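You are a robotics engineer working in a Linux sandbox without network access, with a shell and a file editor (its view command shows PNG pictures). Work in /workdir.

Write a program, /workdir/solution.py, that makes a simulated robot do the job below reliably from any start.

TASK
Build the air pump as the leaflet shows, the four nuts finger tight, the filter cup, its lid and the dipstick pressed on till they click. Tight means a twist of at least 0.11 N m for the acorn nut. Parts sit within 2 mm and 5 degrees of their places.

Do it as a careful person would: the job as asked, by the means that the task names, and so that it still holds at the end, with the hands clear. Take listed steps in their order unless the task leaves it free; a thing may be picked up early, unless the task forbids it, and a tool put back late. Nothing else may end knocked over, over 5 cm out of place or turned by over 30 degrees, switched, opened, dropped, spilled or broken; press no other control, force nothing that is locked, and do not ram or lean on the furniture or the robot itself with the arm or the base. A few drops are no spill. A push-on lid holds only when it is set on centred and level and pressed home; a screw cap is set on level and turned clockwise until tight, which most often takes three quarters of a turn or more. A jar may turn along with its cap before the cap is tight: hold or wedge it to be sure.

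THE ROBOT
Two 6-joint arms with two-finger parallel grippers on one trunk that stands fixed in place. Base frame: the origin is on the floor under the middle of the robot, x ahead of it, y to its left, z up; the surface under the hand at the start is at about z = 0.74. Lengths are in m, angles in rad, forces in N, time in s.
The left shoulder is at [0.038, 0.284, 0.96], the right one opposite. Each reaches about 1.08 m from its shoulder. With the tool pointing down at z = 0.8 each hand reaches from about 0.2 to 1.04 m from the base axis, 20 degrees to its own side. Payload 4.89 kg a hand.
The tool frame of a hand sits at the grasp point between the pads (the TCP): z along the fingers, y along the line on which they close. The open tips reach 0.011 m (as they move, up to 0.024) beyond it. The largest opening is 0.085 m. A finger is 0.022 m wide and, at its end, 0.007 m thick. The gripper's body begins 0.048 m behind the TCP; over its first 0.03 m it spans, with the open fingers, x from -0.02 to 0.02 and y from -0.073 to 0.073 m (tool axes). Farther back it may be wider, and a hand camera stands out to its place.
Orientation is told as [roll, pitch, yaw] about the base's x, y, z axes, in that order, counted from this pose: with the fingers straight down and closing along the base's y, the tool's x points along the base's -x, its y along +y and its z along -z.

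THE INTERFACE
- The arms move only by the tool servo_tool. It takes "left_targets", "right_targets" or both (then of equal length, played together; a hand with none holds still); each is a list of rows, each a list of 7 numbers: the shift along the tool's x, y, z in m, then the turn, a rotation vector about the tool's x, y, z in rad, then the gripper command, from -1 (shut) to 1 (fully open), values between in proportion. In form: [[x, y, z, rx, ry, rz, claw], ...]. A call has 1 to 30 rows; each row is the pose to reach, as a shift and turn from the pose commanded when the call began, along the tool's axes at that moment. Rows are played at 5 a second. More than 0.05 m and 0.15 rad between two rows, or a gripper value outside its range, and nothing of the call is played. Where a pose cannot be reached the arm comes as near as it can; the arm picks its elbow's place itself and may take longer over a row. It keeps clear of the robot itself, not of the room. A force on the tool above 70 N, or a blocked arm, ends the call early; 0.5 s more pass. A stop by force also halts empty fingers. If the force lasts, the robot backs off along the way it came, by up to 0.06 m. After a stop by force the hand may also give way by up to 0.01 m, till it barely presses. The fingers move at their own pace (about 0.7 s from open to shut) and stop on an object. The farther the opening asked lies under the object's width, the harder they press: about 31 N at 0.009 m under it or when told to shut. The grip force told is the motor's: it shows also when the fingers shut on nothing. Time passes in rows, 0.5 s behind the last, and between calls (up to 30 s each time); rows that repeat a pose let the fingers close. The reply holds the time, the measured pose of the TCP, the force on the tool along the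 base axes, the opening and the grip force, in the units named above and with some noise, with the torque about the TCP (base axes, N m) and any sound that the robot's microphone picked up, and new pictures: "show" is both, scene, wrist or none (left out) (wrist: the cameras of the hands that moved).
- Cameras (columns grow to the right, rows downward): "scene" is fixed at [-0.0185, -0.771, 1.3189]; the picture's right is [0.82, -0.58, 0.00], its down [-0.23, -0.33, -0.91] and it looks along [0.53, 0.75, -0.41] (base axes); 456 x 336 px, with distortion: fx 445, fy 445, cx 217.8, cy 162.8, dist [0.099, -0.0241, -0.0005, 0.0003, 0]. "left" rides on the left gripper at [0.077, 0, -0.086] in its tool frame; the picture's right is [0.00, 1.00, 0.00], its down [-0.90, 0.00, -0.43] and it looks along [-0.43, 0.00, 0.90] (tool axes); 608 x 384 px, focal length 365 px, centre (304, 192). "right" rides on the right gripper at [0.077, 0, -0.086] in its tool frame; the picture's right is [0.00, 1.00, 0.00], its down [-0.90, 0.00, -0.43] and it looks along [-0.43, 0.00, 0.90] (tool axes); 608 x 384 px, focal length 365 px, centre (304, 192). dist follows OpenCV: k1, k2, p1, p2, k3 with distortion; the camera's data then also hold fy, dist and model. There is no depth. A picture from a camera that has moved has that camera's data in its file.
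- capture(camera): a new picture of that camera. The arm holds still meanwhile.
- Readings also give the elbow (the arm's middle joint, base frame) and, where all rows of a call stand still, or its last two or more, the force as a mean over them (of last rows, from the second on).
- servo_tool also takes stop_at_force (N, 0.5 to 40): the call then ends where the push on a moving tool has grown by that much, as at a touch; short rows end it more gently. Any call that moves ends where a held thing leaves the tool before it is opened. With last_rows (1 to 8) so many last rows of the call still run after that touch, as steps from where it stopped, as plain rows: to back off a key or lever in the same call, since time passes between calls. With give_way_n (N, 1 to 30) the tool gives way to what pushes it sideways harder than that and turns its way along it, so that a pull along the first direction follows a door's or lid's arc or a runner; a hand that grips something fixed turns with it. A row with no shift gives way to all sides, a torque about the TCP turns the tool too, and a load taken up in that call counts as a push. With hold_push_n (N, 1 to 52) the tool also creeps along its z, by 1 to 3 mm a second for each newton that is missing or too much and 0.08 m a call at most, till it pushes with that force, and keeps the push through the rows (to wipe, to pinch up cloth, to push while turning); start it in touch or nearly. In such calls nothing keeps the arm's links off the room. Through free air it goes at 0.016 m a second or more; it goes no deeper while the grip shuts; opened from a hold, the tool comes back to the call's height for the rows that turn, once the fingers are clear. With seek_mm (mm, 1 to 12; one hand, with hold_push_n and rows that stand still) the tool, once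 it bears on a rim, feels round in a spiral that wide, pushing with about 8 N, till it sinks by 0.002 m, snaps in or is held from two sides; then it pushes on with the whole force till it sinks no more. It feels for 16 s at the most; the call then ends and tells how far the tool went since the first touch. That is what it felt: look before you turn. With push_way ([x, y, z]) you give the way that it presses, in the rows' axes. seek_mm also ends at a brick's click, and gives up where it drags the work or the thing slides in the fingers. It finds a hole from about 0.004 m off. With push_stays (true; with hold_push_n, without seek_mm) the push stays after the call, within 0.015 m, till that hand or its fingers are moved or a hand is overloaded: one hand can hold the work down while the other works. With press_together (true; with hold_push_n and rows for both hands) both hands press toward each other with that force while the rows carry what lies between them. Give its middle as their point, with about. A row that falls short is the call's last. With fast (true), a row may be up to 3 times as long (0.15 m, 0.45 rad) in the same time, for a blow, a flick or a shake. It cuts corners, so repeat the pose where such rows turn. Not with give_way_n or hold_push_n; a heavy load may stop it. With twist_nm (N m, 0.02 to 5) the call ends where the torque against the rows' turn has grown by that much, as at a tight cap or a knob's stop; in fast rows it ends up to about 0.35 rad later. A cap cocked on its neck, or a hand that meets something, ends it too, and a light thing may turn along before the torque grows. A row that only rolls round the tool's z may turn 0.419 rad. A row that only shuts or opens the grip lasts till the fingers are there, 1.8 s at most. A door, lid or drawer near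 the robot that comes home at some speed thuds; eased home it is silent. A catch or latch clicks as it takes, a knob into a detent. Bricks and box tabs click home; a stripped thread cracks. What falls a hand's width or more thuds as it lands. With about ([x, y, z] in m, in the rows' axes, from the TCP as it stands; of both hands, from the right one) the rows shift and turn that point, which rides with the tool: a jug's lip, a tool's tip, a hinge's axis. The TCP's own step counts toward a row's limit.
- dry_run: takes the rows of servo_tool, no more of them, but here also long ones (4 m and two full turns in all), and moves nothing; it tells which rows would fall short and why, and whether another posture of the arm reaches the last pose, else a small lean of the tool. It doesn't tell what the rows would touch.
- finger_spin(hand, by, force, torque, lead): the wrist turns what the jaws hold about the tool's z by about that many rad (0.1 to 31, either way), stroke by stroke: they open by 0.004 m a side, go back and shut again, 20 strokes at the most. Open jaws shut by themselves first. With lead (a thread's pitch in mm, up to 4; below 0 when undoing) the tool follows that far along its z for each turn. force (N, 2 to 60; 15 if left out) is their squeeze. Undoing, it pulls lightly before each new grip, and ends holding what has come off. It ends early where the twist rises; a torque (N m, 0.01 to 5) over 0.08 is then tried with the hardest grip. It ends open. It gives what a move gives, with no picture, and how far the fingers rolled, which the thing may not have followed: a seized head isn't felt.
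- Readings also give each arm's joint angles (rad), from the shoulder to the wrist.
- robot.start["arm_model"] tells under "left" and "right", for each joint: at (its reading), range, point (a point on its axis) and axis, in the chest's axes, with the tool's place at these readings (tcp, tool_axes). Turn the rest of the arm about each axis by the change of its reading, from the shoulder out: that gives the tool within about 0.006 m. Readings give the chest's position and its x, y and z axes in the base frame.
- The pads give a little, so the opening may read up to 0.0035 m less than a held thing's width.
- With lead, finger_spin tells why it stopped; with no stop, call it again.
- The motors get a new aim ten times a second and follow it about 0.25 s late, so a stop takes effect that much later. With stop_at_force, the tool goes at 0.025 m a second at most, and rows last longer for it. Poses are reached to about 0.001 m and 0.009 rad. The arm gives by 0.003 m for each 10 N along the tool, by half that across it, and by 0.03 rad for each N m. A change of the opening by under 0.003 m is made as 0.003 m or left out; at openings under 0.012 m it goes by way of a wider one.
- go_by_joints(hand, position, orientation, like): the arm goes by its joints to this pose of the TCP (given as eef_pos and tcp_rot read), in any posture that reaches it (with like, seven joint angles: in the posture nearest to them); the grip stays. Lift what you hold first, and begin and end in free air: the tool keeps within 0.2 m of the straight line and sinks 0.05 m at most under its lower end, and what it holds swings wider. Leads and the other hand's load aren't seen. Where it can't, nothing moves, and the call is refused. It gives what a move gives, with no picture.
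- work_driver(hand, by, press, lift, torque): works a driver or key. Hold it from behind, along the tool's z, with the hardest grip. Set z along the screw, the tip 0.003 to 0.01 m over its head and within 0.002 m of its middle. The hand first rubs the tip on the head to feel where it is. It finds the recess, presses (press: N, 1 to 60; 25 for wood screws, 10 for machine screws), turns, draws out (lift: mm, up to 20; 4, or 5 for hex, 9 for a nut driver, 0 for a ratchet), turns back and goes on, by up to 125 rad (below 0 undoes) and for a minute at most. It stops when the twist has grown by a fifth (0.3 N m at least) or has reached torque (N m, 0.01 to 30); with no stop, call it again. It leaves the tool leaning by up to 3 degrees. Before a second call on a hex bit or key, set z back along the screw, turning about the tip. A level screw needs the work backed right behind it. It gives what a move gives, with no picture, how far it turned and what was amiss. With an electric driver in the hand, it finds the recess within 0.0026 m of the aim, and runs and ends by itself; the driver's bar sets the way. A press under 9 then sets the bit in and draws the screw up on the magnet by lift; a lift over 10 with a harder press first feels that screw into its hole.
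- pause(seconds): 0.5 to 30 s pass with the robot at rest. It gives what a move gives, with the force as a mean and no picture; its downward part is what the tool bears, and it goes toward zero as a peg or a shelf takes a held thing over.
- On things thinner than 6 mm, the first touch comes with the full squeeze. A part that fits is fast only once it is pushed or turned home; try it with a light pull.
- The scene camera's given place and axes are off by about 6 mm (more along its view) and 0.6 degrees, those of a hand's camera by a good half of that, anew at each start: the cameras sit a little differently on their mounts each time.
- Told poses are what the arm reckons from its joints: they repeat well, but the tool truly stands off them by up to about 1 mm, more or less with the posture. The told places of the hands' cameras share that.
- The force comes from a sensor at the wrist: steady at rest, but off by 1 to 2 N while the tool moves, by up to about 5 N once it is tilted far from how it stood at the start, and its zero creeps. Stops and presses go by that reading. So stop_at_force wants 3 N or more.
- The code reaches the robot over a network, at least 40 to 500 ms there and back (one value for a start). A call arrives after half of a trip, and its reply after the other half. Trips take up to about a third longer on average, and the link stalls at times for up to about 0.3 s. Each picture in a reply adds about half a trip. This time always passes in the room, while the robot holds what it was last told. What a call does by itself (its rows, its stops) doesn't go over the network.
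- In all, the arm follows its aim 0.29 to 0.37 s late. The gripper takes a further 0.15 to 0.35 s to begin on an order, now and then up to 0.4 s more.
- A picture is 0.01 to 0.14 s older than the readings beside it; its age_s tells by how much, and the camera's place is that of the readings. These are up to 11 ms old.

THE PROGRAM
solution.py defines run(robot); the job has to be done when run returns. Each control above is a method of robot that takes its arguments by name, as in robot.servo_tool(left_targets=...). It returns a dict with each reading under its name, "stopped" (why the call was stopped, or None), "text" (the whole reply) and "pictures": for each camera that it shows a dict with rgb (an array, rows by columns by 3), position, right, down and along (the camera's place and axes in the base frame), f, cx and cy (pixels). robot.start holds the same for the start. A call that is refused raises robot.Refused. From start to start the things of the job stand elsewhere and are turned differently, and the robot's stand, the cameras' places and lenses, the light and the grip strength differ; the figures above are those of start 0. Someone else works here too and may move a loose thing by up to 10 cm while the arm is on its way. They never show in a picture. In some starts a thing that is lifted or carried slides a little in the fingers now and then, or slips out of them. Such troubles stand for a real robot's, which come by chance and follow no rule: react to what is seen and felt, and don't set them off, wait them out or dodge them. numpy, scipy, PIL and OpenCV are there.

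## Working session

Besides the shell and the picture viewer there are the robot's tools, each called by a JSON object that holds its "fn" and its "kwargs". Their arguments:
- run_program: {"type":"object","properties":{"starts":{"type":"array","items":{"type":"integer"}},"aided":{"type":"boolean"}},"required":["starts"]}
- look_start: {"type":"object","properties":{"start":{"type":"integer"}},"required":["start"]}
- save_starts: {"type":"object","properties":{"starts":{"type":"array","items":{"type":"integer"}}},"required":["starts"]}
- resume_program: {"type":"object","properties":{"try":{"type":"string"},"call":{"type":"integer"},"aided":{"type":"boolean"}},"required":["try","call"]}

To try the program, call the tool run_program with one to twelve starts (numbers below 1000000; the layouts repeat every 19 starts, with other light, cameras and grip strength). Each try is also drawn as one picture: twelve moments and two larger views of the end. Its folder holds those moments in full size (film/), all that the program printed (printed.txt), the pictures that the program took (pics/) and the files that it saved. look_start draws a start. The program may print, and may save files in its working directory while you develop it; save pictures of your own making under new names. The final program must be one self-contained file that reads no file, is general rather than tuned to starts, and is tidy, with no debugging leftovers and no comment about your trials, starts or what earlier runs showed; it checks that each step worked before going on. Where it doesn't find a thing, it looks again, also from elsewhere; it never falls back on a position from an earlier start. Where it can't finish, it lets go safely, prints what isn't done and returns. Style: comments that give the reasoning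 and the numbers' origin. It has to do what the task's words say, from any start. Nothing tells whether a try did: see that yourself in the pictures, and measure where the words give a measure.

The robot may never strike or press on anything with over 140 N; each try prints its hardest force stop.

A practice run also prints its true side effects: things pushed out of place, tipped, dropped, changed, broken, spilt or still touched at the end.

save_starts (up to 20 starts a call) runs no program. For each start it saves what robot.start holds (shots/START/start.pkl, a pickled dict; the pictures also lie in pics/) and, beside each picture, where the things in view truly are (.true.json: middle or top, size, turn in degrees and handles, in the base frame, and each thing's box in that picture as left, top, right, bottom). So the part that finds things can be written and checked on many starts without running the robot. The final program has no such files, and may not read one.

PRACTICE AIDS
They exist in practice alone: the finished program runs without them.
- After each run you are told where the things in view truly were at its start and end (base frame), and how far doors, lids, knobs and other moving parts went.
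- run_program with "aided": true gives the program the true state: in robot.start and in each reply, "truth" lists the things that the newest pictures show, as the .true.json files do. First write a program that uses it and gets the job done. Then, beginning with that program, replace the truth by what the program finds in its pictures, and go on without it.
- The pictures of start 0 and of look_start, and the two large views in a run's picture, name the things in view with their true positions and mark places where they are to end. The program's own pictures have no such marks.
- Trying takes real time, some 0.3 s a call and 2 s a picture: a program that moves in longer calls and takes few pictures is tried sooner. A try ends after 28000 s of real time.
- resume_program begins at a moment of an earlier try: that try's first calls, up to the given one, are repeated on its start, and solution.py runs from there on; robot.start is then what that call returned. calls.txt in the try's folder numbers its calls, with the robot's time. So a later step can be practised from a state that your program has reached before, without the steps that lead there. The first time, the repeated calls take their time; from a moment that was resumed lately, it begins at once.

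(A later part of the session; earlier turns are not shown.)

```bash
cd /workdir && cat src/e_bench.py
```

```text
# ---------------------------------------------------------------------------------------------
# The bench: what stands on it, and how it is found in pictures
# ---------------------------------------------------------------------------------------------
PEGS = (100, 50, 0, -50)                                    # mm along the strip
RACKS = list(itertools.product((47.5, -47.5), (57.5, -57.5)))     # mm on the board
RAILS = [(x, y + side) for x, y in RACKS for side in (27, -27)]
SURE = 0.45         # true parts score 0.6 to 0.95, the best false matches about 0.3


class Agreement:
    """How well a flat outline agrees with an overhead view at each spot, turned its best way."""

    def __init__(self, mosaic, face, yaws):
        self.mosaic = mosaic
        maps = np.array([mosaic.scan(face, pose(mosaic.eye - FAR * UP, turn(z=yaw))) for yaw in yaws])
        self.scores, self.yaws = maps.max(0), np.array(yaws)[maps.argmax(0)]

    def best(self, most, weight):
        return [pose(self.mosaic.on_level((column, row), self.mosaic.eye[2] - FAR), turn(z=self.yaws[row, column]))
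                for column, row in peaks(self.scores * weight, 0.12, 9, most)]


class Bench:
    def __init__(self, pump):
        self.pump = pump
        self.height = pump[2, 3]
        self.loose, self.built = [], []
        self.fallen = set()         # the kinds of which a part may have tumbled
        self.board = self.strip = None
        self.fixed = [block(pump, (-600, 900), (-1500, 1500), (-50, 0)),           # the bench top
                      block(pump, (-68, 46), (-70, 70), (0, 6.5)),                 # base plate
                      block(pump, (-37, 37), (-50, 50), (0, DECK), 12),            # crankcase
                      block(pump, (-12, 12), (-56, 56), (25, 60)),                 # its plugs
                      block(pump, (30, 52), (-12, 12), (46, 70)),                  # hub
                      block(pump @ pose((0, 0, 58.1 * MM), turn(y=np.pi / 2)), (-55, 55), (-55, 55), (50, 66), 55),
                      post(pump, TUBE, 0, 11, (0, TUBE_TOP)), post(pump, 0, 0, 18, (DECK, 135)),
                      *(post(pump, x, y, 4, (DECK, STUD_TOP)) for x, y in STUDS)]
        # Until they are measured, all that may stand beside and behind the pump is kept clear of.
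        self.fittings = [block(pump, (-260, 90), (-700, 520), (0, 70)), block(pump, (90, 500), (-1200, 520), (0, 280))]

    def solids(self, without=(), loose=True, slack=0.0):
        parts = self.built + (self.loose if loose else [])
        return Solids(self.fixed + self.fittings + solids_of(part for part in parts if part not in without), slack)

    def lacking(self, kind):
        """How many parts of a kind are not accounted for."""
        return kind.count - sum(part.kind is kind for part in self.loose + self.built)

    def racks(self, kind):
        """The poses in which a thin part lies raised: a plate on two rails, a washer on one or on a peg."""
        places = [(self.board, x, y, 21) for x, y in (RAILS if kind is WASHER else RACKS)]
        places += [(self.strip, 0, y, 19) for y in PEGS if kind is WASHER]
        return [frame @ pose(np.array(place) * MM) for frame, *place in places]

    def spot(self, x, y, z=0.0):
        return apply(self.pump, np.array([x, y, z]) * MM)

    def local(self, point):
        return apply(inverse(self.pump), point) / MM

    def overhead(self, views, level, pitch):
        """A view from above of all that the arms can reach of the bench, true for a level in mm."""
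        return overhead(views, self.spot(-260, -580), self.spot(260, 560), self.height + level * MM, pitch * MM)

    def measure_fittings(self, views):
        """Finds the plates' board, the washers' strip and the feet of the two leaflet stands."""
        mosaic = self.overhead(views, 9, 2)
        yaws = bearing(self.pump[:, 0]) + np.arange(-12, 13, 2) * DEG
        fittings, frames = [], []
        for width, length in ((170, 220), (48, 250)):
            wood = cv2.blur(mosaic.paint("wood"), (width // 2, length // 2))
            face = flat(slab(width, length, 1, 0))
            for board in frames:        # it would hold the strip's outline too
                wood[mosaic.outline(Shape([prism(slab(190, 240, 1, 0), 1)]), board) > 0] = 0
            found = Agreement(mosaic, face, yaws).best(1, (wood / max(wood.max(), 0.3)) ** 6)
            if not found:
                return False
            frame = shifted(fit(face, found[0], [mosaic], (0.005, 0.005, 0, 0, 0, 0.02)), -9 * MM * UP)
            fittings.append(block(frame, (-width / 2, width / 2), (-length / 2, length / 2), (0, 9)))
            frames.append(frame)
        # The board carries two rails for each plate, the strip four pegs for the washers and a tube.
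        self.board, self.strip = frames
        fittings += [block(self.board, (x - 15, x + 15), (y - 3.5, y + 3.5), (0, 21)) for x, y in RAILS]
        fittings += [post(self.strip, 0, y, 6, (0, 19)) for y in PEGS] + [post(self.strip, 0, -100, 10.5, (0, 66))]
        mosaic = self.overhead(views, 0, 2)
        # The pump's leaflet leans back by 28 degrees.
        foot = self.stand_foot(mosaic, 235)
        fittings.append(block(foot @ pose(axes=turn(y=28 * DEG)), (-2, 200), (-220, 220), (-30, 305)))
        # The one beside it shows its back: a thin foot, two ribs, and the sheet leaning over them.
        foot = self.stand_foot(mosaic, -220)
        fittings += [block(foot, (-2, 200), (-215, 215), (0, 4)),
                     block(foot @ pose((0.038, 0, 0.27), turn(y=-30 * DEG)), (-8, 12), (-220, 220), (-320, 6))]
        fittings += [block(foot @ pose(axes=turn(y=15 * DEG)), (7, 100), (y - 8, y + 8), (0, 230)) for y in (125, -125)]
        # Farther to the right stands another kit.
        self.fittings = fittings + [block(self.pump, (-230, 500), (-1200, -600), (0, 120)),
                                    block(self.pump, (90, 500), (-1200, -560), (0, 280))]
        return True

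    def stand_foot(self, mosaic, y):
        """The clearest straight edge, 420 mm long, behind the row of fittings; as a pose at its middle."""
        along = np.arange(-245, 246, 5)[:, None] * MM
        yaws = bearing(self.pump[:, 0]) + np.arange(-14, 14.1, 0.4)[:, None] * DEG
        lines = np.array([along * heading(yaw + np.pi / 2) for yaw in yaws[:, 0]])
        feet = []
        for x in range(84, 230):
            points = self.spot(x, y) + lines
            cosine, sine = (sample(field, mosaic.pixels(points)) for field in mosaic.grain)
            scores = cv2.blur(cosine * np.cos(2 * yaws) - sine * np.sin(2 * yaws), (85, 1))[:, 42:-42]
            line_number, middle = np.unravel_index(scores.argmax(), scores.shape)
            feet.append((scores.max(), pose(points[line_number, 42 + middle], turn(z=yaws[line_number, 0]))))
        # A printed frame runs just behind the edge, so the nearest of the clear lines counts. If
        # there is none, the stand is taken to be as near as it could stand.
        clear = 0.9 * max(0.55, *(score for score, _ in feet))
        return next((foot for score, foot in feet if score > clear), pose(self.spot(84, y), self.pump[:3, :3]))

    def good_views(self, kind, frame, views, solids):
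        """The three nearest views that show most of a part."""
        low, high = kind.shape.corners.min(0), kind.shape.corners.max(0)
        probes = apply(frame, (low + high) / 2 + 0.35 * (high - low) * [(0, 0, 1), (1, 1, 1), (1, -1, 1), (-1, 1, 1), (-1, -1, 1)])
        chosen = []
        for view in sorted(views, key=lambda view: np.linalg.norm(view.eye - probes[0])):
            shown = sample(view.free, view.pixels(probes)) > 0.5
            if shown.sum() >= 4 and (shown & ~solids.hide(view.eye, probes)).sum() >= 4 and len(chosen) < 3:
                chosen.append(view)
        return chosen

    def recognise(self, views, kinds, known=(), levels=None):
        """The parts of these kinds that the views show, apart from the known ones."""
        solids, maps = self.solids(loose=False), {}
        found = list(known)
        for attempt in range(3):
            wanted = [kind for kind in kinds if attempt < len(levels or kind.levels)
                      and sum(part.kind is kind for part in found + self.built) < kind.count]
            guesses, supports = [], Solids(self.fixed + self.fittings + solids_of(found + self.built))
            for kind in wanted:
                level = (levels or kind.levels)[attempt]
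                starts = list(self.by_face(kind, views, level, maps)) if kind.face else []
                if not kind.face or kind is CYLINDER and kind in self.fallen:
                    starts += self.by_colour(kind, views, level, solids)
                for frames in starts:
                    x, y, _ = self.local(frames[0][:3, 3])
                    if not (-260 < x < 230 and abs(y) < 580) or any(clash(Part(kind, frames[0]), part) for part in found):
                        continue
                    seen = self.good_views(kind, frames[0], views, solids)
                    if seen:
                        first = max((fitted(kind, frame, seen[:1], 0.1 * (frame is not frames[0] and kind.face is not None))
                                     for frame in frames), key=score_of)
                        if first.score > 0.3:
                            guesses.append(self.measure(kind, first.frame, seen, supports))
            # Washers come last, as the bright ring in the filter cup looks just like one.
            for part in sorted(guesses, key=lambda part: (part.kind is WASHER) - part.score):
                if (part.score > SURE and not any(clash(part, other) for other in found + self.built)
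                        and sum(other.kind is part.kind for other in found + self.built) < part.kind.count):
                    found.append(part)
        return found[len(known):]

    def measure(self, kind, frame, views, supports):
        """A loose part from a pose near the true one, which may have it the wrong way round."""
        def evidence(part):
            # Both ways have much the same outline, so what counts is how much more they explain.
            matches = [view.match(kind.shape, part.frame, 1.0)[2:] for view in views]
            return sum((distinct * np.exp(-0.5 * off ** 2) - 0.35).sum() for off, distinct in matches)

        fallen = kind in self.fallen
        part = locate(kind, frame, views, supports, fallen)
        flips = [pose(axes=turn(z=np.pi))] if kind.turns == 1 else []
        if fallen and any(rest[2, 2] < -0.5 for rest in kind.tumbles):
            flips.append(pose(kind.shape.bodies[0][:, 2].max() * UP, turn(y=np.pi)))
        for flip in flips:
            part = max(part, locate(kind, part.frame @ flip, views, supports, fallen), key=evidence)
        return part

    def by_face(self, kind, views, level, maps):
        """Lists of likely poses, one for each spot where the kind's flat outline seems to be."""
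        pitch = 2 if kind.width > 30 else 1
        top = 6 * round((level + kind.shape.bodies[0][:, 2].max() / MM) / 6)
        if (kind.face, top) not in maps:
            yaws = np.arange(0, np.pi, 6 * DEG) if kind.turns else [0.0]
            maps[kind.face, top] = Agreement(self.overhead(views, top, pitch), kind.face, yaws)
        agreement = maps[kind.face, top]
        coloured = cv2.blur(agreement.mosaic.paint(kind.paint), (int(kind.width / pitch),) * 2)
        for frame in agreement.best(3 + kind.count, np.minimum(1, 2.5 * coloured)):
            frame[2, 3] = self.height + level * MM
            frames, tilts = [frame], [heading(side) for side in np.arange(4) * np.pi / 2]
            if kind.levels is RACKED or kind.turns and kind in self.fallen:     # as one that slid off its rails
                frames += [frame @ pose(axes=turn(*0.33 * tilt)) for tilt in tilts]
            if kind is HEAD and kind in self.fallen:        # upside down, it rocks on its spigot
                frames += [kind.resting(turn(*0.25 * tilt) @ UPSIDE_DOWN, frame[:3, 3], bearing(frame[:, 0])) for tilt in tilts]
            yield frames

    def by_colour(self, kind, views, level, solids):
        """Lists of likely poses, one for each patch of the kind's colour that is thick enough."""
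        patches, level = [], self.height + level * MM
        for view in sorted(views, key=lambda view: view.eye[2]):
            size = kind.width * MM * view.focal / (view.eye[2] - level)
            for pixel in peaks(cv2.GaussianBlur(view.paint(kind.paint), (0, 0), size / 3), 0.4, int(size), 12):
                spot = view.on_level(pixel, level + 10 * MM)
                patches.append((np.linalg.norm(spot - view.eye), spot - 10 * MM * UP, view))
        taken = []
        for _, spot, view in sorted(patches, key=lambda patch: patch[0]):
            if any(np.linalg.norm(spot - other) < 8 * MM for other in taken):
                continue
            taken.append(spot)
            if solids.distances(spot[None] + 12 * MM * UP).min() < 0 or solids.hide(view.eye, spot + 12 * MM * UP)[0]:
                continue
            frames = [kind.resting(rest, spot, yaw * DEG) for rest in kind.rests + kind.tumbles * (kind in self.fallen)
                      for yaw in (range(0, 360, 20) if abs(rest[2, 2]) < 0.99 else (0, 30) if kind.turns else (0,))]
            frames = [view.centred(kind.shape, frame, kind.paint) for frame in frames]
            colourings = [view.colouring(kind.shape, frame, kind.paint) for frame in frames]
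            merits = np.array([inside - around for inside, around in colourings])
            best = [frames[index] for index in np.argsort(-merits)[:5] if merits[index] > max(0.3, merits.max() - 0.15)]
            if best:
                yield best


def judge(kind, frame, views):
    """From 0 to 1: how well the views bear out a part's edges and colour."""
    scores = []
    for view in views:
        inside, around = view.colouring(kind.shape, frame, kind.paint)
        # A small part would also fit inside a larger one of its colour, but not with a clear margin.
        scores.append(view.support(kind.shape, frame) * min(1, inside / 0.75) * (1 if kind.face else 1 - around))
    return float(np.mean(scores))


def fitted(kind, frame, views, slant=0.0, rising=True):
    """A part fitted to the views from a pose near the true one; its tilt may be off by `slant`."""
    rise = rising * (0.004 if kind.face or len(views) > 1 else 0.0005)
    spin = 0.3 if kind.turns or abs(frame[2, 2]) < 0.999 or slant else 0
    frame = fit(kind.shape, frame, views, (0.01, 0.01, rise, slant, slant, spin), (4, 3, 2, 1, 1))
    return Part(kind, frame, judge(kind, frame, views))


def locate(kind, frame, views, supports, fallen):
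    """A loose part as it rests: level if that fits, else aslant, as on the edge of something."""
    def grounded(part, slant):
        """The part slid along the steepest line of sight, where it is least sure, to the nearest top that can bear it."""
        corners = apply(part.frame, kind.shape.corners)
        lowest = corners[corners[:, 2].argmin()]
        sight = min((unit(part.waist - view.eye) for view in views), key=lambda sight: sight[2])
        # Aslant it stands on its lowest corner; level it needs a top under its middle, or a plate two rails.
        foot, reach = (lowest, 4 * MM) if slant else (part.waist, (26 if kind.width > 50 else 3) * MM)
        for rise in sorted(set(supports.tops(foot, 0.05) - lowest[2]), key=abs):
            shift = rise * sight / sight[2]
            under, near = (supports.tops(foot + shift, within) - lowest[2] - rise for within in (0, reach))
            if abs(rise) < 0.025 and (np.abs(near) < 0.1 * MM).any() and not ((under > MM) & (under < 0.013)).any():
                if abs(rise) < 4 * MM:
                    return Part(kind, shifted(part.frame, shift), part.score)
                found = fitted(kind, shifted(part.frame, shift), views, slant, False)
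                return found if found.score > part.score - 0.15 else part
        return part

    level = grounded(fitted(kind, kind.levelled(frame), views), 0)
    wary = fallen and kind.width > 25       # large parts seldom land level, and their tilt shows well
    if level.score > (0.9 if wary else 0.75):
        return level
    starts = [frame] + [kind.turned(level.frame, turn(*0.3 * heading(side))) for side in np.arange(4) * np.pi / 2]
    aslant = grounded(max((fitted(kind, start, views, 0.2) for start in starts), key=score_of), 0.02)
    # With its tilt free, an outline always fits a little better.
    return aslant if aslant.score > level.score + (0.03 if wary else 0.1) else level


def hanging(tip, views):
    """A list with the washer that hangs by its hole on the tip of a stud, if the views show one."""
    frames = [tip @ pose(axes=turn(z=side * DEG)) @ pose((3 * MM, 0, -4 * MM), turn(y=58 * DEG)) for side in range(0, 360, 30)]
    parts = [fitted(WASHER, frame, views, 0.1) for frame in frames if views]
    return [part for part in sorted(parts, key=score_of)[-1:] if part.score > SURE]


def in_fingers(kind, frame, view):
    """A held part's pose, from a guess. Between the pads it can only shift and turn in their plane."""
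    def merit(found):
        # A change is believed only if it fits clearly better; the smaller the part, the less one view tells.
        shift = math.dist(Part(kind, found).waist, Part(kind, frame).waist) / MM
        return (view.support(kind.shape, found) + 0.06 * (found is firm) - shift * (0.07 if kind.width < 25 else 0.01)
                - 0.02 * angle_between(found[:3, 2], frame[:3, 2]) / DEG)

    axes = view.tool[:3, :3]
    firm = fit(kind.shape, frame, [view], (0.0005, 0.0002, 0.0002, 0.003, 0.02, 0.003), (3, 2, 1.5, 1, 1), axes)
    # One view hardly tells a shift across the fingers from one along them. What slides goes down
    # by its weight or up by a touch, so these ways are tried, with the tilt held and with it free.
    slid = [fit(kind.shape, shifted(frame, -drop * UP), [view], (0.0003, 0.0002, 0.003, 0.003, slant, 0.003),
                (5, 3, 2, 1.5, 1, 1), axes) for drop in np.arange(-4, 10, 2) * MM for slant in (0.01, 0.2)]
    return max([firm, *slid], key=merit)


def solids_of(parts):
    return [solid for part in parts for solid in part.solids()]


def score_of(part):
    return part.score


def clash(part, other):
    """Whether two findings are of one thing, as they lie in each other."""
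    margin = (4 if part.kind is other.kind else 0.3) * MM       # a thin part may lie on one of another kind
    return any(Solids(a.solids()).distances(b.waist[None]).min() < margin for a, b in ((part, other), (other, part)))
```

```bash
cd /workdir && cat src/g_job.py
```

```text
# ---------------------------------------------------------------------------------------------
# The job
# ---------------------------------------------------------------------------------------------
BENCH_HEIGHT = 0.74     # as the task tells it; the pump's fit corrects it
PITCH = 1.25            # mm: the studs are M8
PUSHES = (14, 23, 34)   # push fits take 6 to 30 N, and the sensor may be off by a few


class Job:
    def __init__(self, robot):
        self.robot = robot
        self.arms = [Arm(robot, "left"), Arm(robot, "right")]
        self.bench = None
        self.busy = None            # the arm that is over the bench
        self.held = None            # the part in its fingers
        self.hold = None
        self.last_seen = None       # where to look first for the part that is wanted
        self.astray = None          # the kind of a part that has left its place and is not accounted for

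    # ----- moving and looking -----------------------------------------------------------------
    def solids(self, without=()):
        if self.bench is None:      # nothing on the bench is as high as the hands are at the start
            return Solids([block(pose(), (150, 2000), (-2000, 2000), (0, 1045))])
        return self.bench.solids(without)

    def use(self, arm):
        """Parks the other arm beside the bench, so that the two never meet."""
        for other in self.arms:
            if other is not arm and self.busy in (other, None):
                other.travel(pose((0.35, 0.7 * other.side, 1.12), tool_axes(np.pi)), self.solids())
        self.busy = arm

    def look(self, arm, target, distance, tilt=15, earlier=(), without=()):
        """A view of a point, from about `tilt` degrees off the vertical and from another side than the earlier ones."""
        self.use(arm)
        solids, hand = self.solids(), arm.hand
        screens = self.solids(without)
        options, now = [], arm.joints(arm.aim)
        for side, slant, farther in itertools.product(np.arange(0, 360, 30) * DEG, (0, 15, 30, 45), (0, 0.05, 0.11)):
            axes = tool_axes(side, (slant - 25.45) * DEG)
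            camera = pose(axes=axes) @ arm.mount
            # The point is put a little above the picture's middle, clear of the fingers.
            sight = camera[:3, :3] @ unit(np.array([0, -0.1, 1]))
            tool = pose(target - (distance + farther) * sight - camera[:3, 3], axes)
            if arm.joints(tool) is not None:
                alike = sum(max(0, 1 - angle_between(sight, target - view.eye) / (35 * DEG)) for view in earlier)
                options.append((abs(slant - tilt) / 30 + 12 * farther + arm.strain(tool, now) + 4 * alike, tool))
        options.sort(key=lambda option: option[0])
        probes = target + 0.008 * np.array([(0, 0, 0), (1, 0, 0), (-1, 0, 0), (0, 1, 0), (0, -1, 0)])
        for hidden_allowed in (0, 2, 5):
            for _, tool in options:
                hidden = screens.hide((tool @ arm.mount)[:3, 3], probes).sum() if hidden_allowed < 5 else 0
                if hidden <= hidden_allowed and arm.clearance(tool, hand, solids) > 0.008 and arm.path(arm.aim, tool, solids):
                    arm.travel(tool, solids)
                    return arm.picture()
        return None

    def nearest_arms(self, point):
        return sorted(self.arms, key=lambda arm: np.linalg.norm(apply(arm.mirror, arm.shoulder) - point)
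                      - 0.15 * (arm is self.busy))

    def glance(self, target, distance, **how):
        """A list with the view of the first arm that can take it."""
        for arm in self.nearest_arms(target):
            view = self.look(arm, target, distance, **how)
            if view:
                return [view.mask_fingers()]
        return []

    # ----- getting to know the bench ----------------------------------------------------------
    def find_pump(self):
        """The pump's pose to a few mm, from high above."""
        body = Shape([prism(slab(114, 140, 1, 0, x=-11), 6.3), prism(slab(74, 100, 12, 6), 80)])
        for x, y in ((0.55, 0.1), (0.8, 0.15), (0.55, -0.3), (0.55, 0.45), (0.35, 0), (0.8, -0.3)):
            for view in self.glance(np.array([x, y, BENCH_HEIGHT]), 0.52, tilt=0):
                tries = []
                for pixel in peaks(cv2.blur(view.paint("pump blue"), (91, 91)), 0.15, 61, 3):
                    spot = view.on_level(pixel, BENCH_HEIGHT + 0.02) - 0.02 * UP
                    for yaw in np.arange(-30, 31, 6) * DEG:
                        frame = view.centred(body, pose(spot, turn(z=yaw)), "pump blue")
                        for _ in range(2):
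                            frame[:3, 3] = view.on_level(view.pixels(view.slide(PUMP, frame, 30)[:3, 3]), BENCH_HEIGHT)
                        frame = fit(PUMP, frame, [view], (0.01, 0.01, 0.005, 0, 0, 0.1))
                        tries.append((view.support(PUMP, frame), frame))
                score, frame = max(tries, key=lambda scored: scored[0], default=(0, None))
                if score > 0.55:
                    return frame
        raise Failed("the pump is nowhere to be seen")

    def survey(self):
        """Measures the pump, both cameras' mounts, the fittings and the loose parts."""
        self.bench = Bench(self.find_pump())
        views = []
        for arm in self.nearest_arms(self.bench.spot(0, 0)):
            own, agreement = [], 0
            for tilt in (15, 30, 30, 30, 45, 45):
                own += filter(None, [self.look(arm, self.bench.spot(0, 0, 142), 0.25, tilt, own)])
                if len(own) >= 4:
                    pump, mount = calibrate(PUMP, self.bench.pump, own)
                    agreement = np.median([min(view.support(PUMP, pump), view.support(finger_shape(view.gap), view.tool))
                                           for view in own])
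                    if agreement > 0.7:     # a true fit has about 0.8 of its edges borne out
                        break
            if agreement < 0.5:
                raise Failed(f"the {arm.name} camera does not show the pump as it should be")
            arm.mount = mount
            if views:
                shift = self.bench.pump[:3, 3] - pump[:3, 3]
                arm.rebase(shift)
                for view in own:
                    view.tool, view.camera = shifted(view.tool, shift), shifted(view.camera, shift)
            else:
                self.bench = Bench(pump)
            for x, y in ((-130, 130), (60, 130), (60, 380), (-130, 380)):
                own += filter(None, [self.look(arm, self.bench.spot(x, y * arm.side), 0.36, 0)])
            views += [view.mask_fingers() for view in own]
        if not self.bench.measure_fittings(views):
            raise Failed("the board with the plates or the strip with the washers is not to be seen")
        self.bench.loose = self.bench.recognise(views, KINDS)
        # What is still missing may be hidden, and would be in the way there.
        self.search(lambda: not any(map(self.bench.lacking, KINDS)), 6)

    def search(self, done, most=None):
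        """Looks round where a part was last and then all over the bench, till `done` says so."""
        bench = self.bench
        near = bench.spot(0, 0) if self.last_seen is None else np.array([*self.last_seen[:2], bench.height])
        spots = [bench.spot(x, y) for x, y in itertools.product((-120, 95), (0, -150, 150, -310, 310, -470, 450))]
        spots.sort(key=lambda spot: math.dist(spot, near))
        looks = [(near, 0.26, 0), (near, 0.22, 30)] if math.dist(near, bench.spot(0, 0)) > 0.06 else []
        looks += [(spot, 0.28, 0) for spot in spots] + [(spot, 0.22, 30) for spot in spots]
        views = []
        for target, distance, tilt in looks[:most]:
            if done():
                break
            views += self.glance(target, distance, tilt=tilt, earlier=views[-1:] if tilt else ())
            bench.loose += bench.recognise(views[-2:], KINDS, bench.loose)

    def find(self, kind):
        """The loose parts of a kind. If the first search shows none, it may have been knocked over."""
        def parts():
            return [part for part in self.bench.loose if part.kind is kind]

        self.search(parts, 6)
        if not parts():
            self.bench.fallen.add(kind)
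            self.search(parts)
        if not parts():
            raise Failed(f"no {kind.name} is to be seen")
        return parts()

    def trace(self, seat):
        """Looks for the part that has gone astray; tells whether it has dropped onto its seat."""
        bench, kind = self.bench, self.astray
        lacking = bench.lacking(kind)
        bench.fallen.add(kind)
        if kind is seat.kind and math.dist(self.last_seen[:2], seat.frame[:2, 3]) < 0.05:
            if self.seen_on(Part(kind, seat.frame), seat):
                return True
            # It may lie on what is built so far, or on the studs.
            top = max([DECK] + [bench.local(apply(part.frame, part.kind.shape.bodies[0]))[:, 2].max()
                                for part in bench.built if part.kind.width > 50])
            views = self.glance(bench.spot(0, 0, top + 10), 0.2, tilt=0)
            levels = (top, STUD_TOP, (top + STUD_TOP) / 2) if kind.width > 50 else (top,)
            found = bench.recognise(views, [kind], bench.loose, levels)
            if kind is WASHER and not found:
                views += self.glance(seat.frame[:3, 3], 0.16, tilt=30, earlier=views)
                found = hanging(seat.raised(seat.entry), views)
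            bench.loose += found
        self.search(lambda: bench.lacking(kind) < lacking)
        self.astray = None
        return False

    def update(self, part, views):
        """Measures a loose part anew; one that the last view does not show is struck from the list."""
        others = [other for other in self.bench.loose if other is not part]
        found = self.bench.measure(part.kind, part.frame, views, self.solids([part]))
        if len(views) == 1:
            # At first sight from near by, other ways of lying are weighed too.
            rivals = self.bench.recognise(views, [part.kind], others)
            found = max([found] + [rival for rival in rivals if clash(rival, part)], key=score_of)
        else:
            # The arm is off by up to 1 mm, differently in each posture, so the latest view has the last word.
            found.frame = fit(part.kind.shape, found.frame, views[-1:], (MM, MM, 0, 0, 0, 0), (4, 3, 2, 1, 1),
                              views[-1].camera[:3, :3])
        if judge(part.kind, found.frame, views[-1:]) < 0.8 * SURE or any(clash(found, other) for other in others):
            self.bench.loose = others + self.bench.recognise(views[-1:], [part.kind], others)
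            if len(self.bench.loose) == len(others):        # unlisted, it would be in the way unawares
                self.astray = part.kind
            raise Mishap(f"the {part.kind.name} is not where it was")
        part.frame, part.score = found.frame, found.score

    # ----- taking and putting down ------------------------------------------------------------
    def choose(self, parts, seat, slack=0.0):
        """Which of these parts to take, how, and whether straight to the seat."""
        arms = sorted(self.arms, key=lambda arm: arm is not self.busy)
        for way in (Planner.to_seat, Planner.to_stand, Planner.to_open_spot):
            for part in sorted(parts, key=lambda part: part.lying):
                if part.kind is seat.kind or way is Planner.to_open_spot:
                    transfer = way(Planner(self.bench, arms, part, seat, slack), part)
                    if transfer:
                        return transfer, part, way is Planner.to_seat
        return None, parts[0], False

    def fetch(self, seat):
        """Takes a part for a seat; gives the pose to put it down at if it cannot go straight there."""
        transfer, part, _ = self.choose(self.find(seat.kind), seat)
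        self.last_seen = part.waist
        arms = [transfer.arm] if transfer else self.nearest_arms(part.waist)
        view = next(filter(None, (self.look(arm, part.waist, 0.16 + part.kind.width * MM / 2, without=[part])
                                  for arm in arms)), None)
        if view is None:
            raise Mishap(f"no camera can be brought to the {part.kind.name}")
        self.update(part, [view.mask_fingers()])
        transfer, part, straight = self.choose([part], seat)
        near = sorted((other for other in self.bench.loose if math.dist(other.waist, part.waist) < 0.08),
                      key=lambda other: math.dist(other.waist, part.waist))
        # Else what lies closest to it has to go first, or at last the hand gives up some of its safety margins.
        for parts, slack in ((near[1:], 0), (near, 2 * MM), (near, 4 * MM)):
            if parts and transfer is None:
                transfer, part, straight = self.choose(parts, seat, slack)
        if transfer is None:
            raise Failed(f"there is no way to grip the {seat.kind.name} where it lies")
        self.use(transfer.arm)
        self.take(part, transfer, view)
        return None if straight else transfer.goal

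    def take(self, part, transfer, first_view):
        """Looks at a part once more from just above, grips it and lifts it."""
        arm, hold, kind = transfer.arm, transfer.hold, part.kind
        arm.opening = transfer.opening
        depth = depth_of(kind, hold)
        arm.travel(backed(part.frame @ hold.tool, max(0.04, depth + 0.02)), self.solids())
        self.update(part, [first_view, arm.picture().mask_fingers()])
        tool = part.frame @ hold.tool
        arm.settle(backed(tool, depth + 3 * MM))
        # The finger tips reach farther as they close.
        growth = tip_reach(hold.width) - tip_reach(transfer.opening)
        skimming = self.solids([part]).clearance(moved_balls(shifted(tool, -2.5 * MM * UP), gripper_balls(hold.width)[0])) < 0
        if hold.pinch:
            arm.feel((depth + growth + 6 * MM) * tool[:3, 2], 3, step=MM)
            touched = True
        else:
            touched = arm.feel((depth + 3 * MM) * tool[:3, 2], 5)
        if touched and (tool[:3, 3] - arm.measured[:3, 3]) @ tool[:3, 2] > 2 * MM:
            raise Mishap(f"a finger met something over the {kind.name}")
        if hold.width < 6 * MM:         # the very end of a rod would shoot out of the closing fingers
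            arm.feel(12 * MM * part.frame[:3, 2], 4, step=MM)
        elif hold.pinch:
            arm.press(4)        # keeps the tips down; a harder push flicks the part away
        elif touched and growth > 1.2 * MM:
            arm.play([backed(arm.aim, growth - 0.7 * MM)])
        elif not touched and part.lying and hold.width < 18 * MM and skimming:
            # So low a part is taken by little more than the pads' corners, and every millimetre counts.
            arm.feel(-2.5 * MM * UP, 3, step=MM)
        # The pads give by up to 3.5 mm, and a part may turn in them to its narrowest.
        widths = [hold.width, *([kind.width * MM] if hold.rough else []), *([kind.crosswise * MM] if kind is NUT else [])]
< truncated lines 257-275 >
..."
        arm, kind = self.busy, self.held.kind
        view = arm.picture().mask_fingers()
        arm.unloaded = np.array(arm.reading("mean force"))
        if not self.still_held():
            raise Mishap(f"the {kind.name} has slipped out of the fingers")
        if not self.hold.rough:
            frame = in_fingers(kind, view.tool @ inverse(self.hold.tool), view)
            self.hold = dataclasses.replace(self.hold, tool=inverse(frame) @ view.tool)

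    def let_go(self):
        """Opens just enough and rises clear of the part."""
        arm, rise = self.busy, depth_of(self.held.kind, self.hold) + 8 * MM
        arm.grip(self.hold.width + 7 * MM)
        self.held, arm.load = None, None
        arm.move(shifted(arm.aim, rise * UP))

    def put_down(self, goal):
        """Sets the held part down by feel, where it is to rest at this pose."""
        arm, part = self.busy, self.held
        above = shifted(goal, 0.014 * UP)
        arm.travel(above @ self.hold.tool, self.solids())
        self.look_in_hand()
        arm.settle(above @ self.hold.tool)
        arm.feel(-0.02 * UP, 4)
        if (arm.measured @ inverse(self.hold.tool))[2, 3] > goal[2, 3] + 7 * MM and goal is not part.frame:
            raise Mishap(f"the {part.kind.name} does not get down to the bench")
        part.frame = goal
        self.last_seen, self.astray = part.waist, None
        self.bench.loose.append(part)
        self.let_go()

    def recover(self):
        """Frees the hand after a mishap; a part that it still holds is put back where it lay."""
        arm = self.busy
        arm.ease(8)         # the sensor alone may be off by 5 N
        if self.held and not self.still_held():
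            self.last_seen, self.held, arm.load = arm.measured[:3, 3], None, None
        else:
            arm.shunned.append(arm.bound_for)
        if not self.held:
            arm.grip(max(arm.opening, arm.gap + 6 * MM))
        arm.move(shifted(arm.aim, 0.04 * UP))
        if self.held:
            self.put_down(self.held.frame)

    # ----- setting in -------------------------------------------------------------------------
    def bring(self, goal):
        """Carries the held part to a tool pose over the pump.

        It goes low over the bench and rises only beside the pump, so that it has not far to fall
        if it slips on the way.
        """
        def exposure(*ends):
            """The heights over the lowest way, summed over the rows."""
            paths = [arm.path(a, b, solids) for a, b in zip(ends, ends[1:])]
            return np.inf if None in paths else sum(max(0, tool[2, 3] - floor - 0.03) for legs in paths for tool in rows_of(legs))

        arm, solids = self.busy, self.solids()
        hand = arm.hand
        floor = self.bench.height + goal[2, 3] - moved_balls(goal, np.vstack(hand))[:, 2].min()
        feet = []
        for out, side, height in itertools.product((0.085, 0.1, 0.12, 0.15, 0.19), np.arange(0, 360, 22.5) * DEG, (0.035, 0.06)):
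            foot = pose((*(goal[:3, 3] + out * heading(side))[:2], floor + height), goal[:3, :3])
            # Farther out, higher up and toward the bench's near edge are each a little worse.
            feet.append((math.dist(foot[:3, 3], arm.aim[:3, 3]) + 2 * out + 2 * height + 0.05 * max(0, -np.cos(side)), foot))
        ways, tried = [(exposure(arm.aim, goal), [goal])], []
        for _, foot in sorted(feet, key=lambda foot: foot[0]) if arm.aim[2, 3] < goal[2, 3] - 0.02 else ():
            if len(tried) < 7 and all(math.dist(foot[:3, 3], other[:3, 3]) > 0.03 for other in tried) and all(
                    arm.clearance(shifted(foot, up * UP), hand, solids) > 0.01 for up in np.arange(0, goal[2, 3] - foot[2, 3], 0.02)):
                tried.append(foot)
                ways.append((exposure(arm.aim, foot, goal), [foot, goal]))
        for stop in min(ways, key=lambda way: way[0])[1]:
            arm.travel(stop, solids)

    def set_in(self, seat):
        """Brings the held part over its seat and lowers it by feel; tells whether the hand can go along all the way."""
        arm = self.busy
        # The part never sits in the fingers quite as planned. The last way is felt, so it may be a little tighter.
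        tight = self.bench.solids(slack=1.5 * MM)
        for _ in range(3):
            _, goal = release_pose(arm, self.hold, seat, self.solids(), arm.aim)
            if goal is None:
                _, goal = release_pose(arm, self.hold, seat, tight, arm.aim)
            if goal is None:
                break
            over = pose(seat.raised(seat.entry + 12)[:3, 3], goal[:3, :3])
            self.bring(over @ self.hold.tool)
            self.look_in_hand()
            if best_place(arm, self.hold, goal[None], tight)[1] is None:
                continue
            arm.settle(over @ self.hold.tool)
            if self.lower(seat, goal):
                return goal[2, 3] < seat.frame[2, 3] + 2.5 * MM
            arm.move(over @ self.hold.tool)
        raise Mishap(f"the {seat.kind.name} does not go onto its seat")

    def lower(self, seat, goal):
        """Feels the held part down to a pose; tells whether it got far enough."""
        def lacking():
            return (arm.measured @ inverse(self.hold.tool))[2, 3] - goal[2, 3]

        arm = self.busy
        # A nut stops on the start of the thread, and what clicks stops 4 mm over its seat.
        enough = (seat.entry - 1 if seat.kind is NUT else 5.5 if seat.clicks else 1.5) * MM
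        for _ in range(3):
            before = lacking()
            arm.feel(-(before + 1.5 * MM) * UP, 5)
            if lacking() < enough or lacking() > before - 1.5 * MM:
                break
        if seat.kind is NUT:
            enough += 2.5 * MM
        elif not seat.clicks:       # once it is well on its guides, it may be the hand that has met something
            enough = np.clip((seat.raised(seat.entry) - goal)[2, 3] / 2, enough, 0.015)
        if lacking() > enough and seat.kind is not NUT:
            arm.press(10, seek_mm=3)
            arm.ease()
        if not self.still_held():
            raise Mishap(f"the {seat.kind.name} has slipped out of the fingers")
        return lacking() < enough

    def screw_on(self):
        """Runs the held nut down its stud till the twist is well over the 0.11 N m that count as tight."""
        arm, travelled = self.busy, 0
        self.held, arm.load = None, None
        for _ in range(6):
            # Each call ends with the fingers open.
            arm.note(self.robot.finger_spin(hand=arm.name, by=20, force=20, torque=0.2, lead=PITCH))
            arm.aim, arm.opening, arm.sureness = arm.measured, arm.gap, 0
            travelled += PITCH * arm.reply["fingers rolled"] / (2 * np.pi)
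            reason = str(arm.reply["stopped"])
            # The thread takes the nut 7.5 mm down; a twist before that is not yet the washer.
            tight = "torque asked" in reason and travelled > 6
            if tight or "nothing" in reason:
                break
        arm.move(shifted(arm.aim, 0.025 * UP))
        return tight

    def push_home(self):
        """Pushes harder step by step, till there is a click or the fingers slide down the part."""
        arm = self.busy
        clicks, floor = arm.clicks, arm.measured[2, 3] - 8 * MM
        for force in PUSHES:
            arm.press(force)
            if arm.clicks > clicks or arm.measured[2, 3] < floor:
                break
        arm.ease()

    def tamp(self, part, seat):
        """Presses a part home with the finger tips on its top."""
        kind = seat.kind
        top = kind.shape.bodies[0 if kind is HEAD else -1][:, 2].max() * UP
        holds = [hold_at(top, turn(x=lean * DEG) @ FROM_ABOVE, seat.span, 0, -11 * abs(np.sin(lean * DEG)), 0)
                 for lean in (0, 9, -9, 18, -18, 27, -27)]
        solids = self.solids([part])
        plans = [(*release_pose(arm, hold, seat, solids), arm, hold) for arm in self.arms for hold in holds]
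        _, goal, arm, hold = min(plans, key=lambda plan: plan[0] - 0.5 * (plan[2] is self.busy))
        if goal is None:
            return
        self.use(arm)
        arm.opening = hold.width
        over = pose(seat.raised(min(seat.entry, 60) + 10)[:3, 3], goal[:3, :3]) @ hold.tool
        arm.travel(over, self.solids())
        arm.shunned.append(over)        # if this does not do it, the next try comes from another side
        arm.tare()
        arm.feel((goal @ hold.tool)[:3, 3] - over[:3, 3] - 2.5 * MM * UP, 8)
        if seat.clicks:
            self.push_home()
        arm.move(over)

    def seen_on(self, part, seat):
        """Whether pictures show the part on its seat; if so, its pose is set to what they show."""
        kind, views, top = seat.kind, [], apply(seat.frame, seat.kind.height * UP)
        inward = turn(z=bearing(self.bench.pump[:3, 3] - top))
        for tilt in (30, 15, 30):
            for view in self.glance(top, 0.17, tilt=tilt, earlier=views, without=[part]):
                for shape in pump_above(self.bench.local(top)[2]):
                    view.mask(shape, self.bench.pump)
                views.append(view)
                frame = fit(kind.shape, seat.frame, views, (0.001, 0.001, 0.002, 0.02, 0.02, 0.3 if kind is NUT else 0.01))
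                off = inverse(seat.frame) @ frame
                # Parts on their seats score 0.4 to 0.9, empty seats 0.25 at most. But the head's round
                # corner looks like the outer half of a washer, so there the inner half has to show.
                shown = judge(kind, frame, views) > 0.32 and (
                    kind is not WASHER or view.support(HALF_WASHER, pose(frame[:3, 3], inward)) > 0.4)
                # Heights are seen less surely than places, and a part that hangs on its guides is far higher.
                if shown and np.hypot(*off[:2, 3]) < 2 * MM and abs(off[2, 3]) < 3 * MM and angle_between(off[:3, 2], UP) < 4 * DEG:
                    part.frame = frame
                    return True
        return False

    def clicks(self):
        return sum(arm.clicks for arm in self.arms)

    def fasten(self, seat):
        """Sets the held part on its seat, screws or pushes it home and lets it go; tells whether a nut got tight."""
        self.last_seen, clicks = seat.frame[:3, 3], self.clicks()
        down = self.set_in(seat)
        if seat.kind is NUT:
            return self.screw_on()
        if down and seat.clicks and self.clicks() == clicks:
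            self.push_home()
            self.hold.tool = inverse(seat.frame) @ self.busy.aim        # the fingers may have slid down it
        self.let_go()
        return False

    def confirm(self, seat, clicks):
        """Presses home a part that has not clicked or does not sit, and makes sure in pictures that it is on."""
        def unclicked():
            return seat.clicks and self.clicks() == clicks

        part = Part(seat.kind, seat.frame)
        self.bench.built.append(part)
        for attempt in range(4):
            if unclicked() or attempt and seat.kind is not NUT:
                self.tamp(part, seat)
            if self.seen_on(part, seat):
                if not unclicked():
                    break
            elif attempt:
                raise Mishap(f"the {seat.kind.name} is not on its seat")
        self.astray = None
        return part.frame

    def install(self, seat):
        """Gets a part onto a seat, by way of the bench where needed; gives its pose there."""
        self.last_seen, troubled, tight, done, clicks = None, False, False, len(self.bench.built), self.clicks()
        for arm in self.arms:
            arm.shunned.clear()
        for _ in range(30):         # a pinch often needs several tries
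            try:
                if troubled:
                    self.recover()
                    troubled = False
                if not (self.astray and self.trace(seat)):
                    stopover = self.fetch(seat)
                    if stopover is not None:
                        self.put_down(stopover)
                        continue
                    tight = self.fasten(seat)
                frame = self.confirm(seat, clicks)
                if seat.kind is NUT and not tight or seat.clicks and self.clicks() == clicks:
                    raise Failed(f"the {seat.kind.name} is on, but not fast")
                return frame
            except (Mishap, self.robot.Refused) as mishap:
                print(f"Trying again: {mishap}.")
                del self.bench.built[done:]
                troubled = True
        raise Failed(f"the {seat.kind.name} could not be fitted")

    def build(self):
        """The leaflet's steps. Heights are those of the parts' undersides over the bench."""
        def at(x, y, z, base=None):
            middle = self.bench.spot(0, 0) if base is None else base[:3, 3]
            return pose((*middle[:2], self.bench.height), self.bench.pump[:3, :3]) @ pose(np.array([x, y, z]) * MM)

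        def stack(kind, z):
            return self.install(Seat(kind, at(0, 0, z), STUD_TOP - z, 44))

        stack(BASE_GASKET, DECK)
        stack(CYLINDER, 86)
        stack(COPPER_GASKET, 146)
        valve_plate = stack(VALVE_PLATE, 148)
        self.install(Seat(INTAKE_VALVE, at(0, POCKET, 151, valve_plate), 5, 0))
        self.install(Seat(OUTLET_VALVE, at(0, -POCKET, 151, valve_plate), 5, 0))
        stack(HEAD_GASKET, 156)
        head = stack(HEAD, 157.5)
        for x, y in STUDS:
            self.install(Seat(WASHER, at(x, y, 183.5), STUD_TOP - 183.5, 10))
        for x, y in STUDS:
            self.install(Seat(NUT, at(x, y, 185.1), STUD_TOP - 185.1, 0, leans=(0,)))
        cup = self.install(Seat(CUP, at(0, SPIGOT, 183.5, head), 7.5, 28, clicks=True))
        self.install(Seat(ELEMENT, at(0, 0, 192.5, cup), 9.5, 14))
        self.install(Seat(LID, at(0, 0, 193.5, cup), 22, 15, clicks=True))
        # The hand has to lean away from the cylinder; this way round its camera sees the rod from the side.
        self.install(Seat(DIPSTICK, at(TUBE, 0, 15.2), 46, 0, clicks=True, leans=(-27, -36, -45, -54)))

    def withdraw(self):
        """Puts down what is still held and takes the hands away."""
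        try:
            if self.held:
                self.recover()
            self.use(None)
        except (Mishap, self.robot.Refused) as trouble:
            print(f"The hands stay where they are: {trouble}.")


def run(robot):
    job = Job(robot)
    try:
        job.survey()
        job.build()
        print("The pump is built.")
    except Exception as trouble:        # whatever it is, the hands have to let go and get clear
        built = [part.kind for part in job.bench.built] if job.bench else []
        print(f"Stopped: {trouble}.")
        print("Not fitted: " + ", ".join(kind.name for kind in KINDS if built.count(kind) < kind.count) + ".")
    job.withdraw()
```

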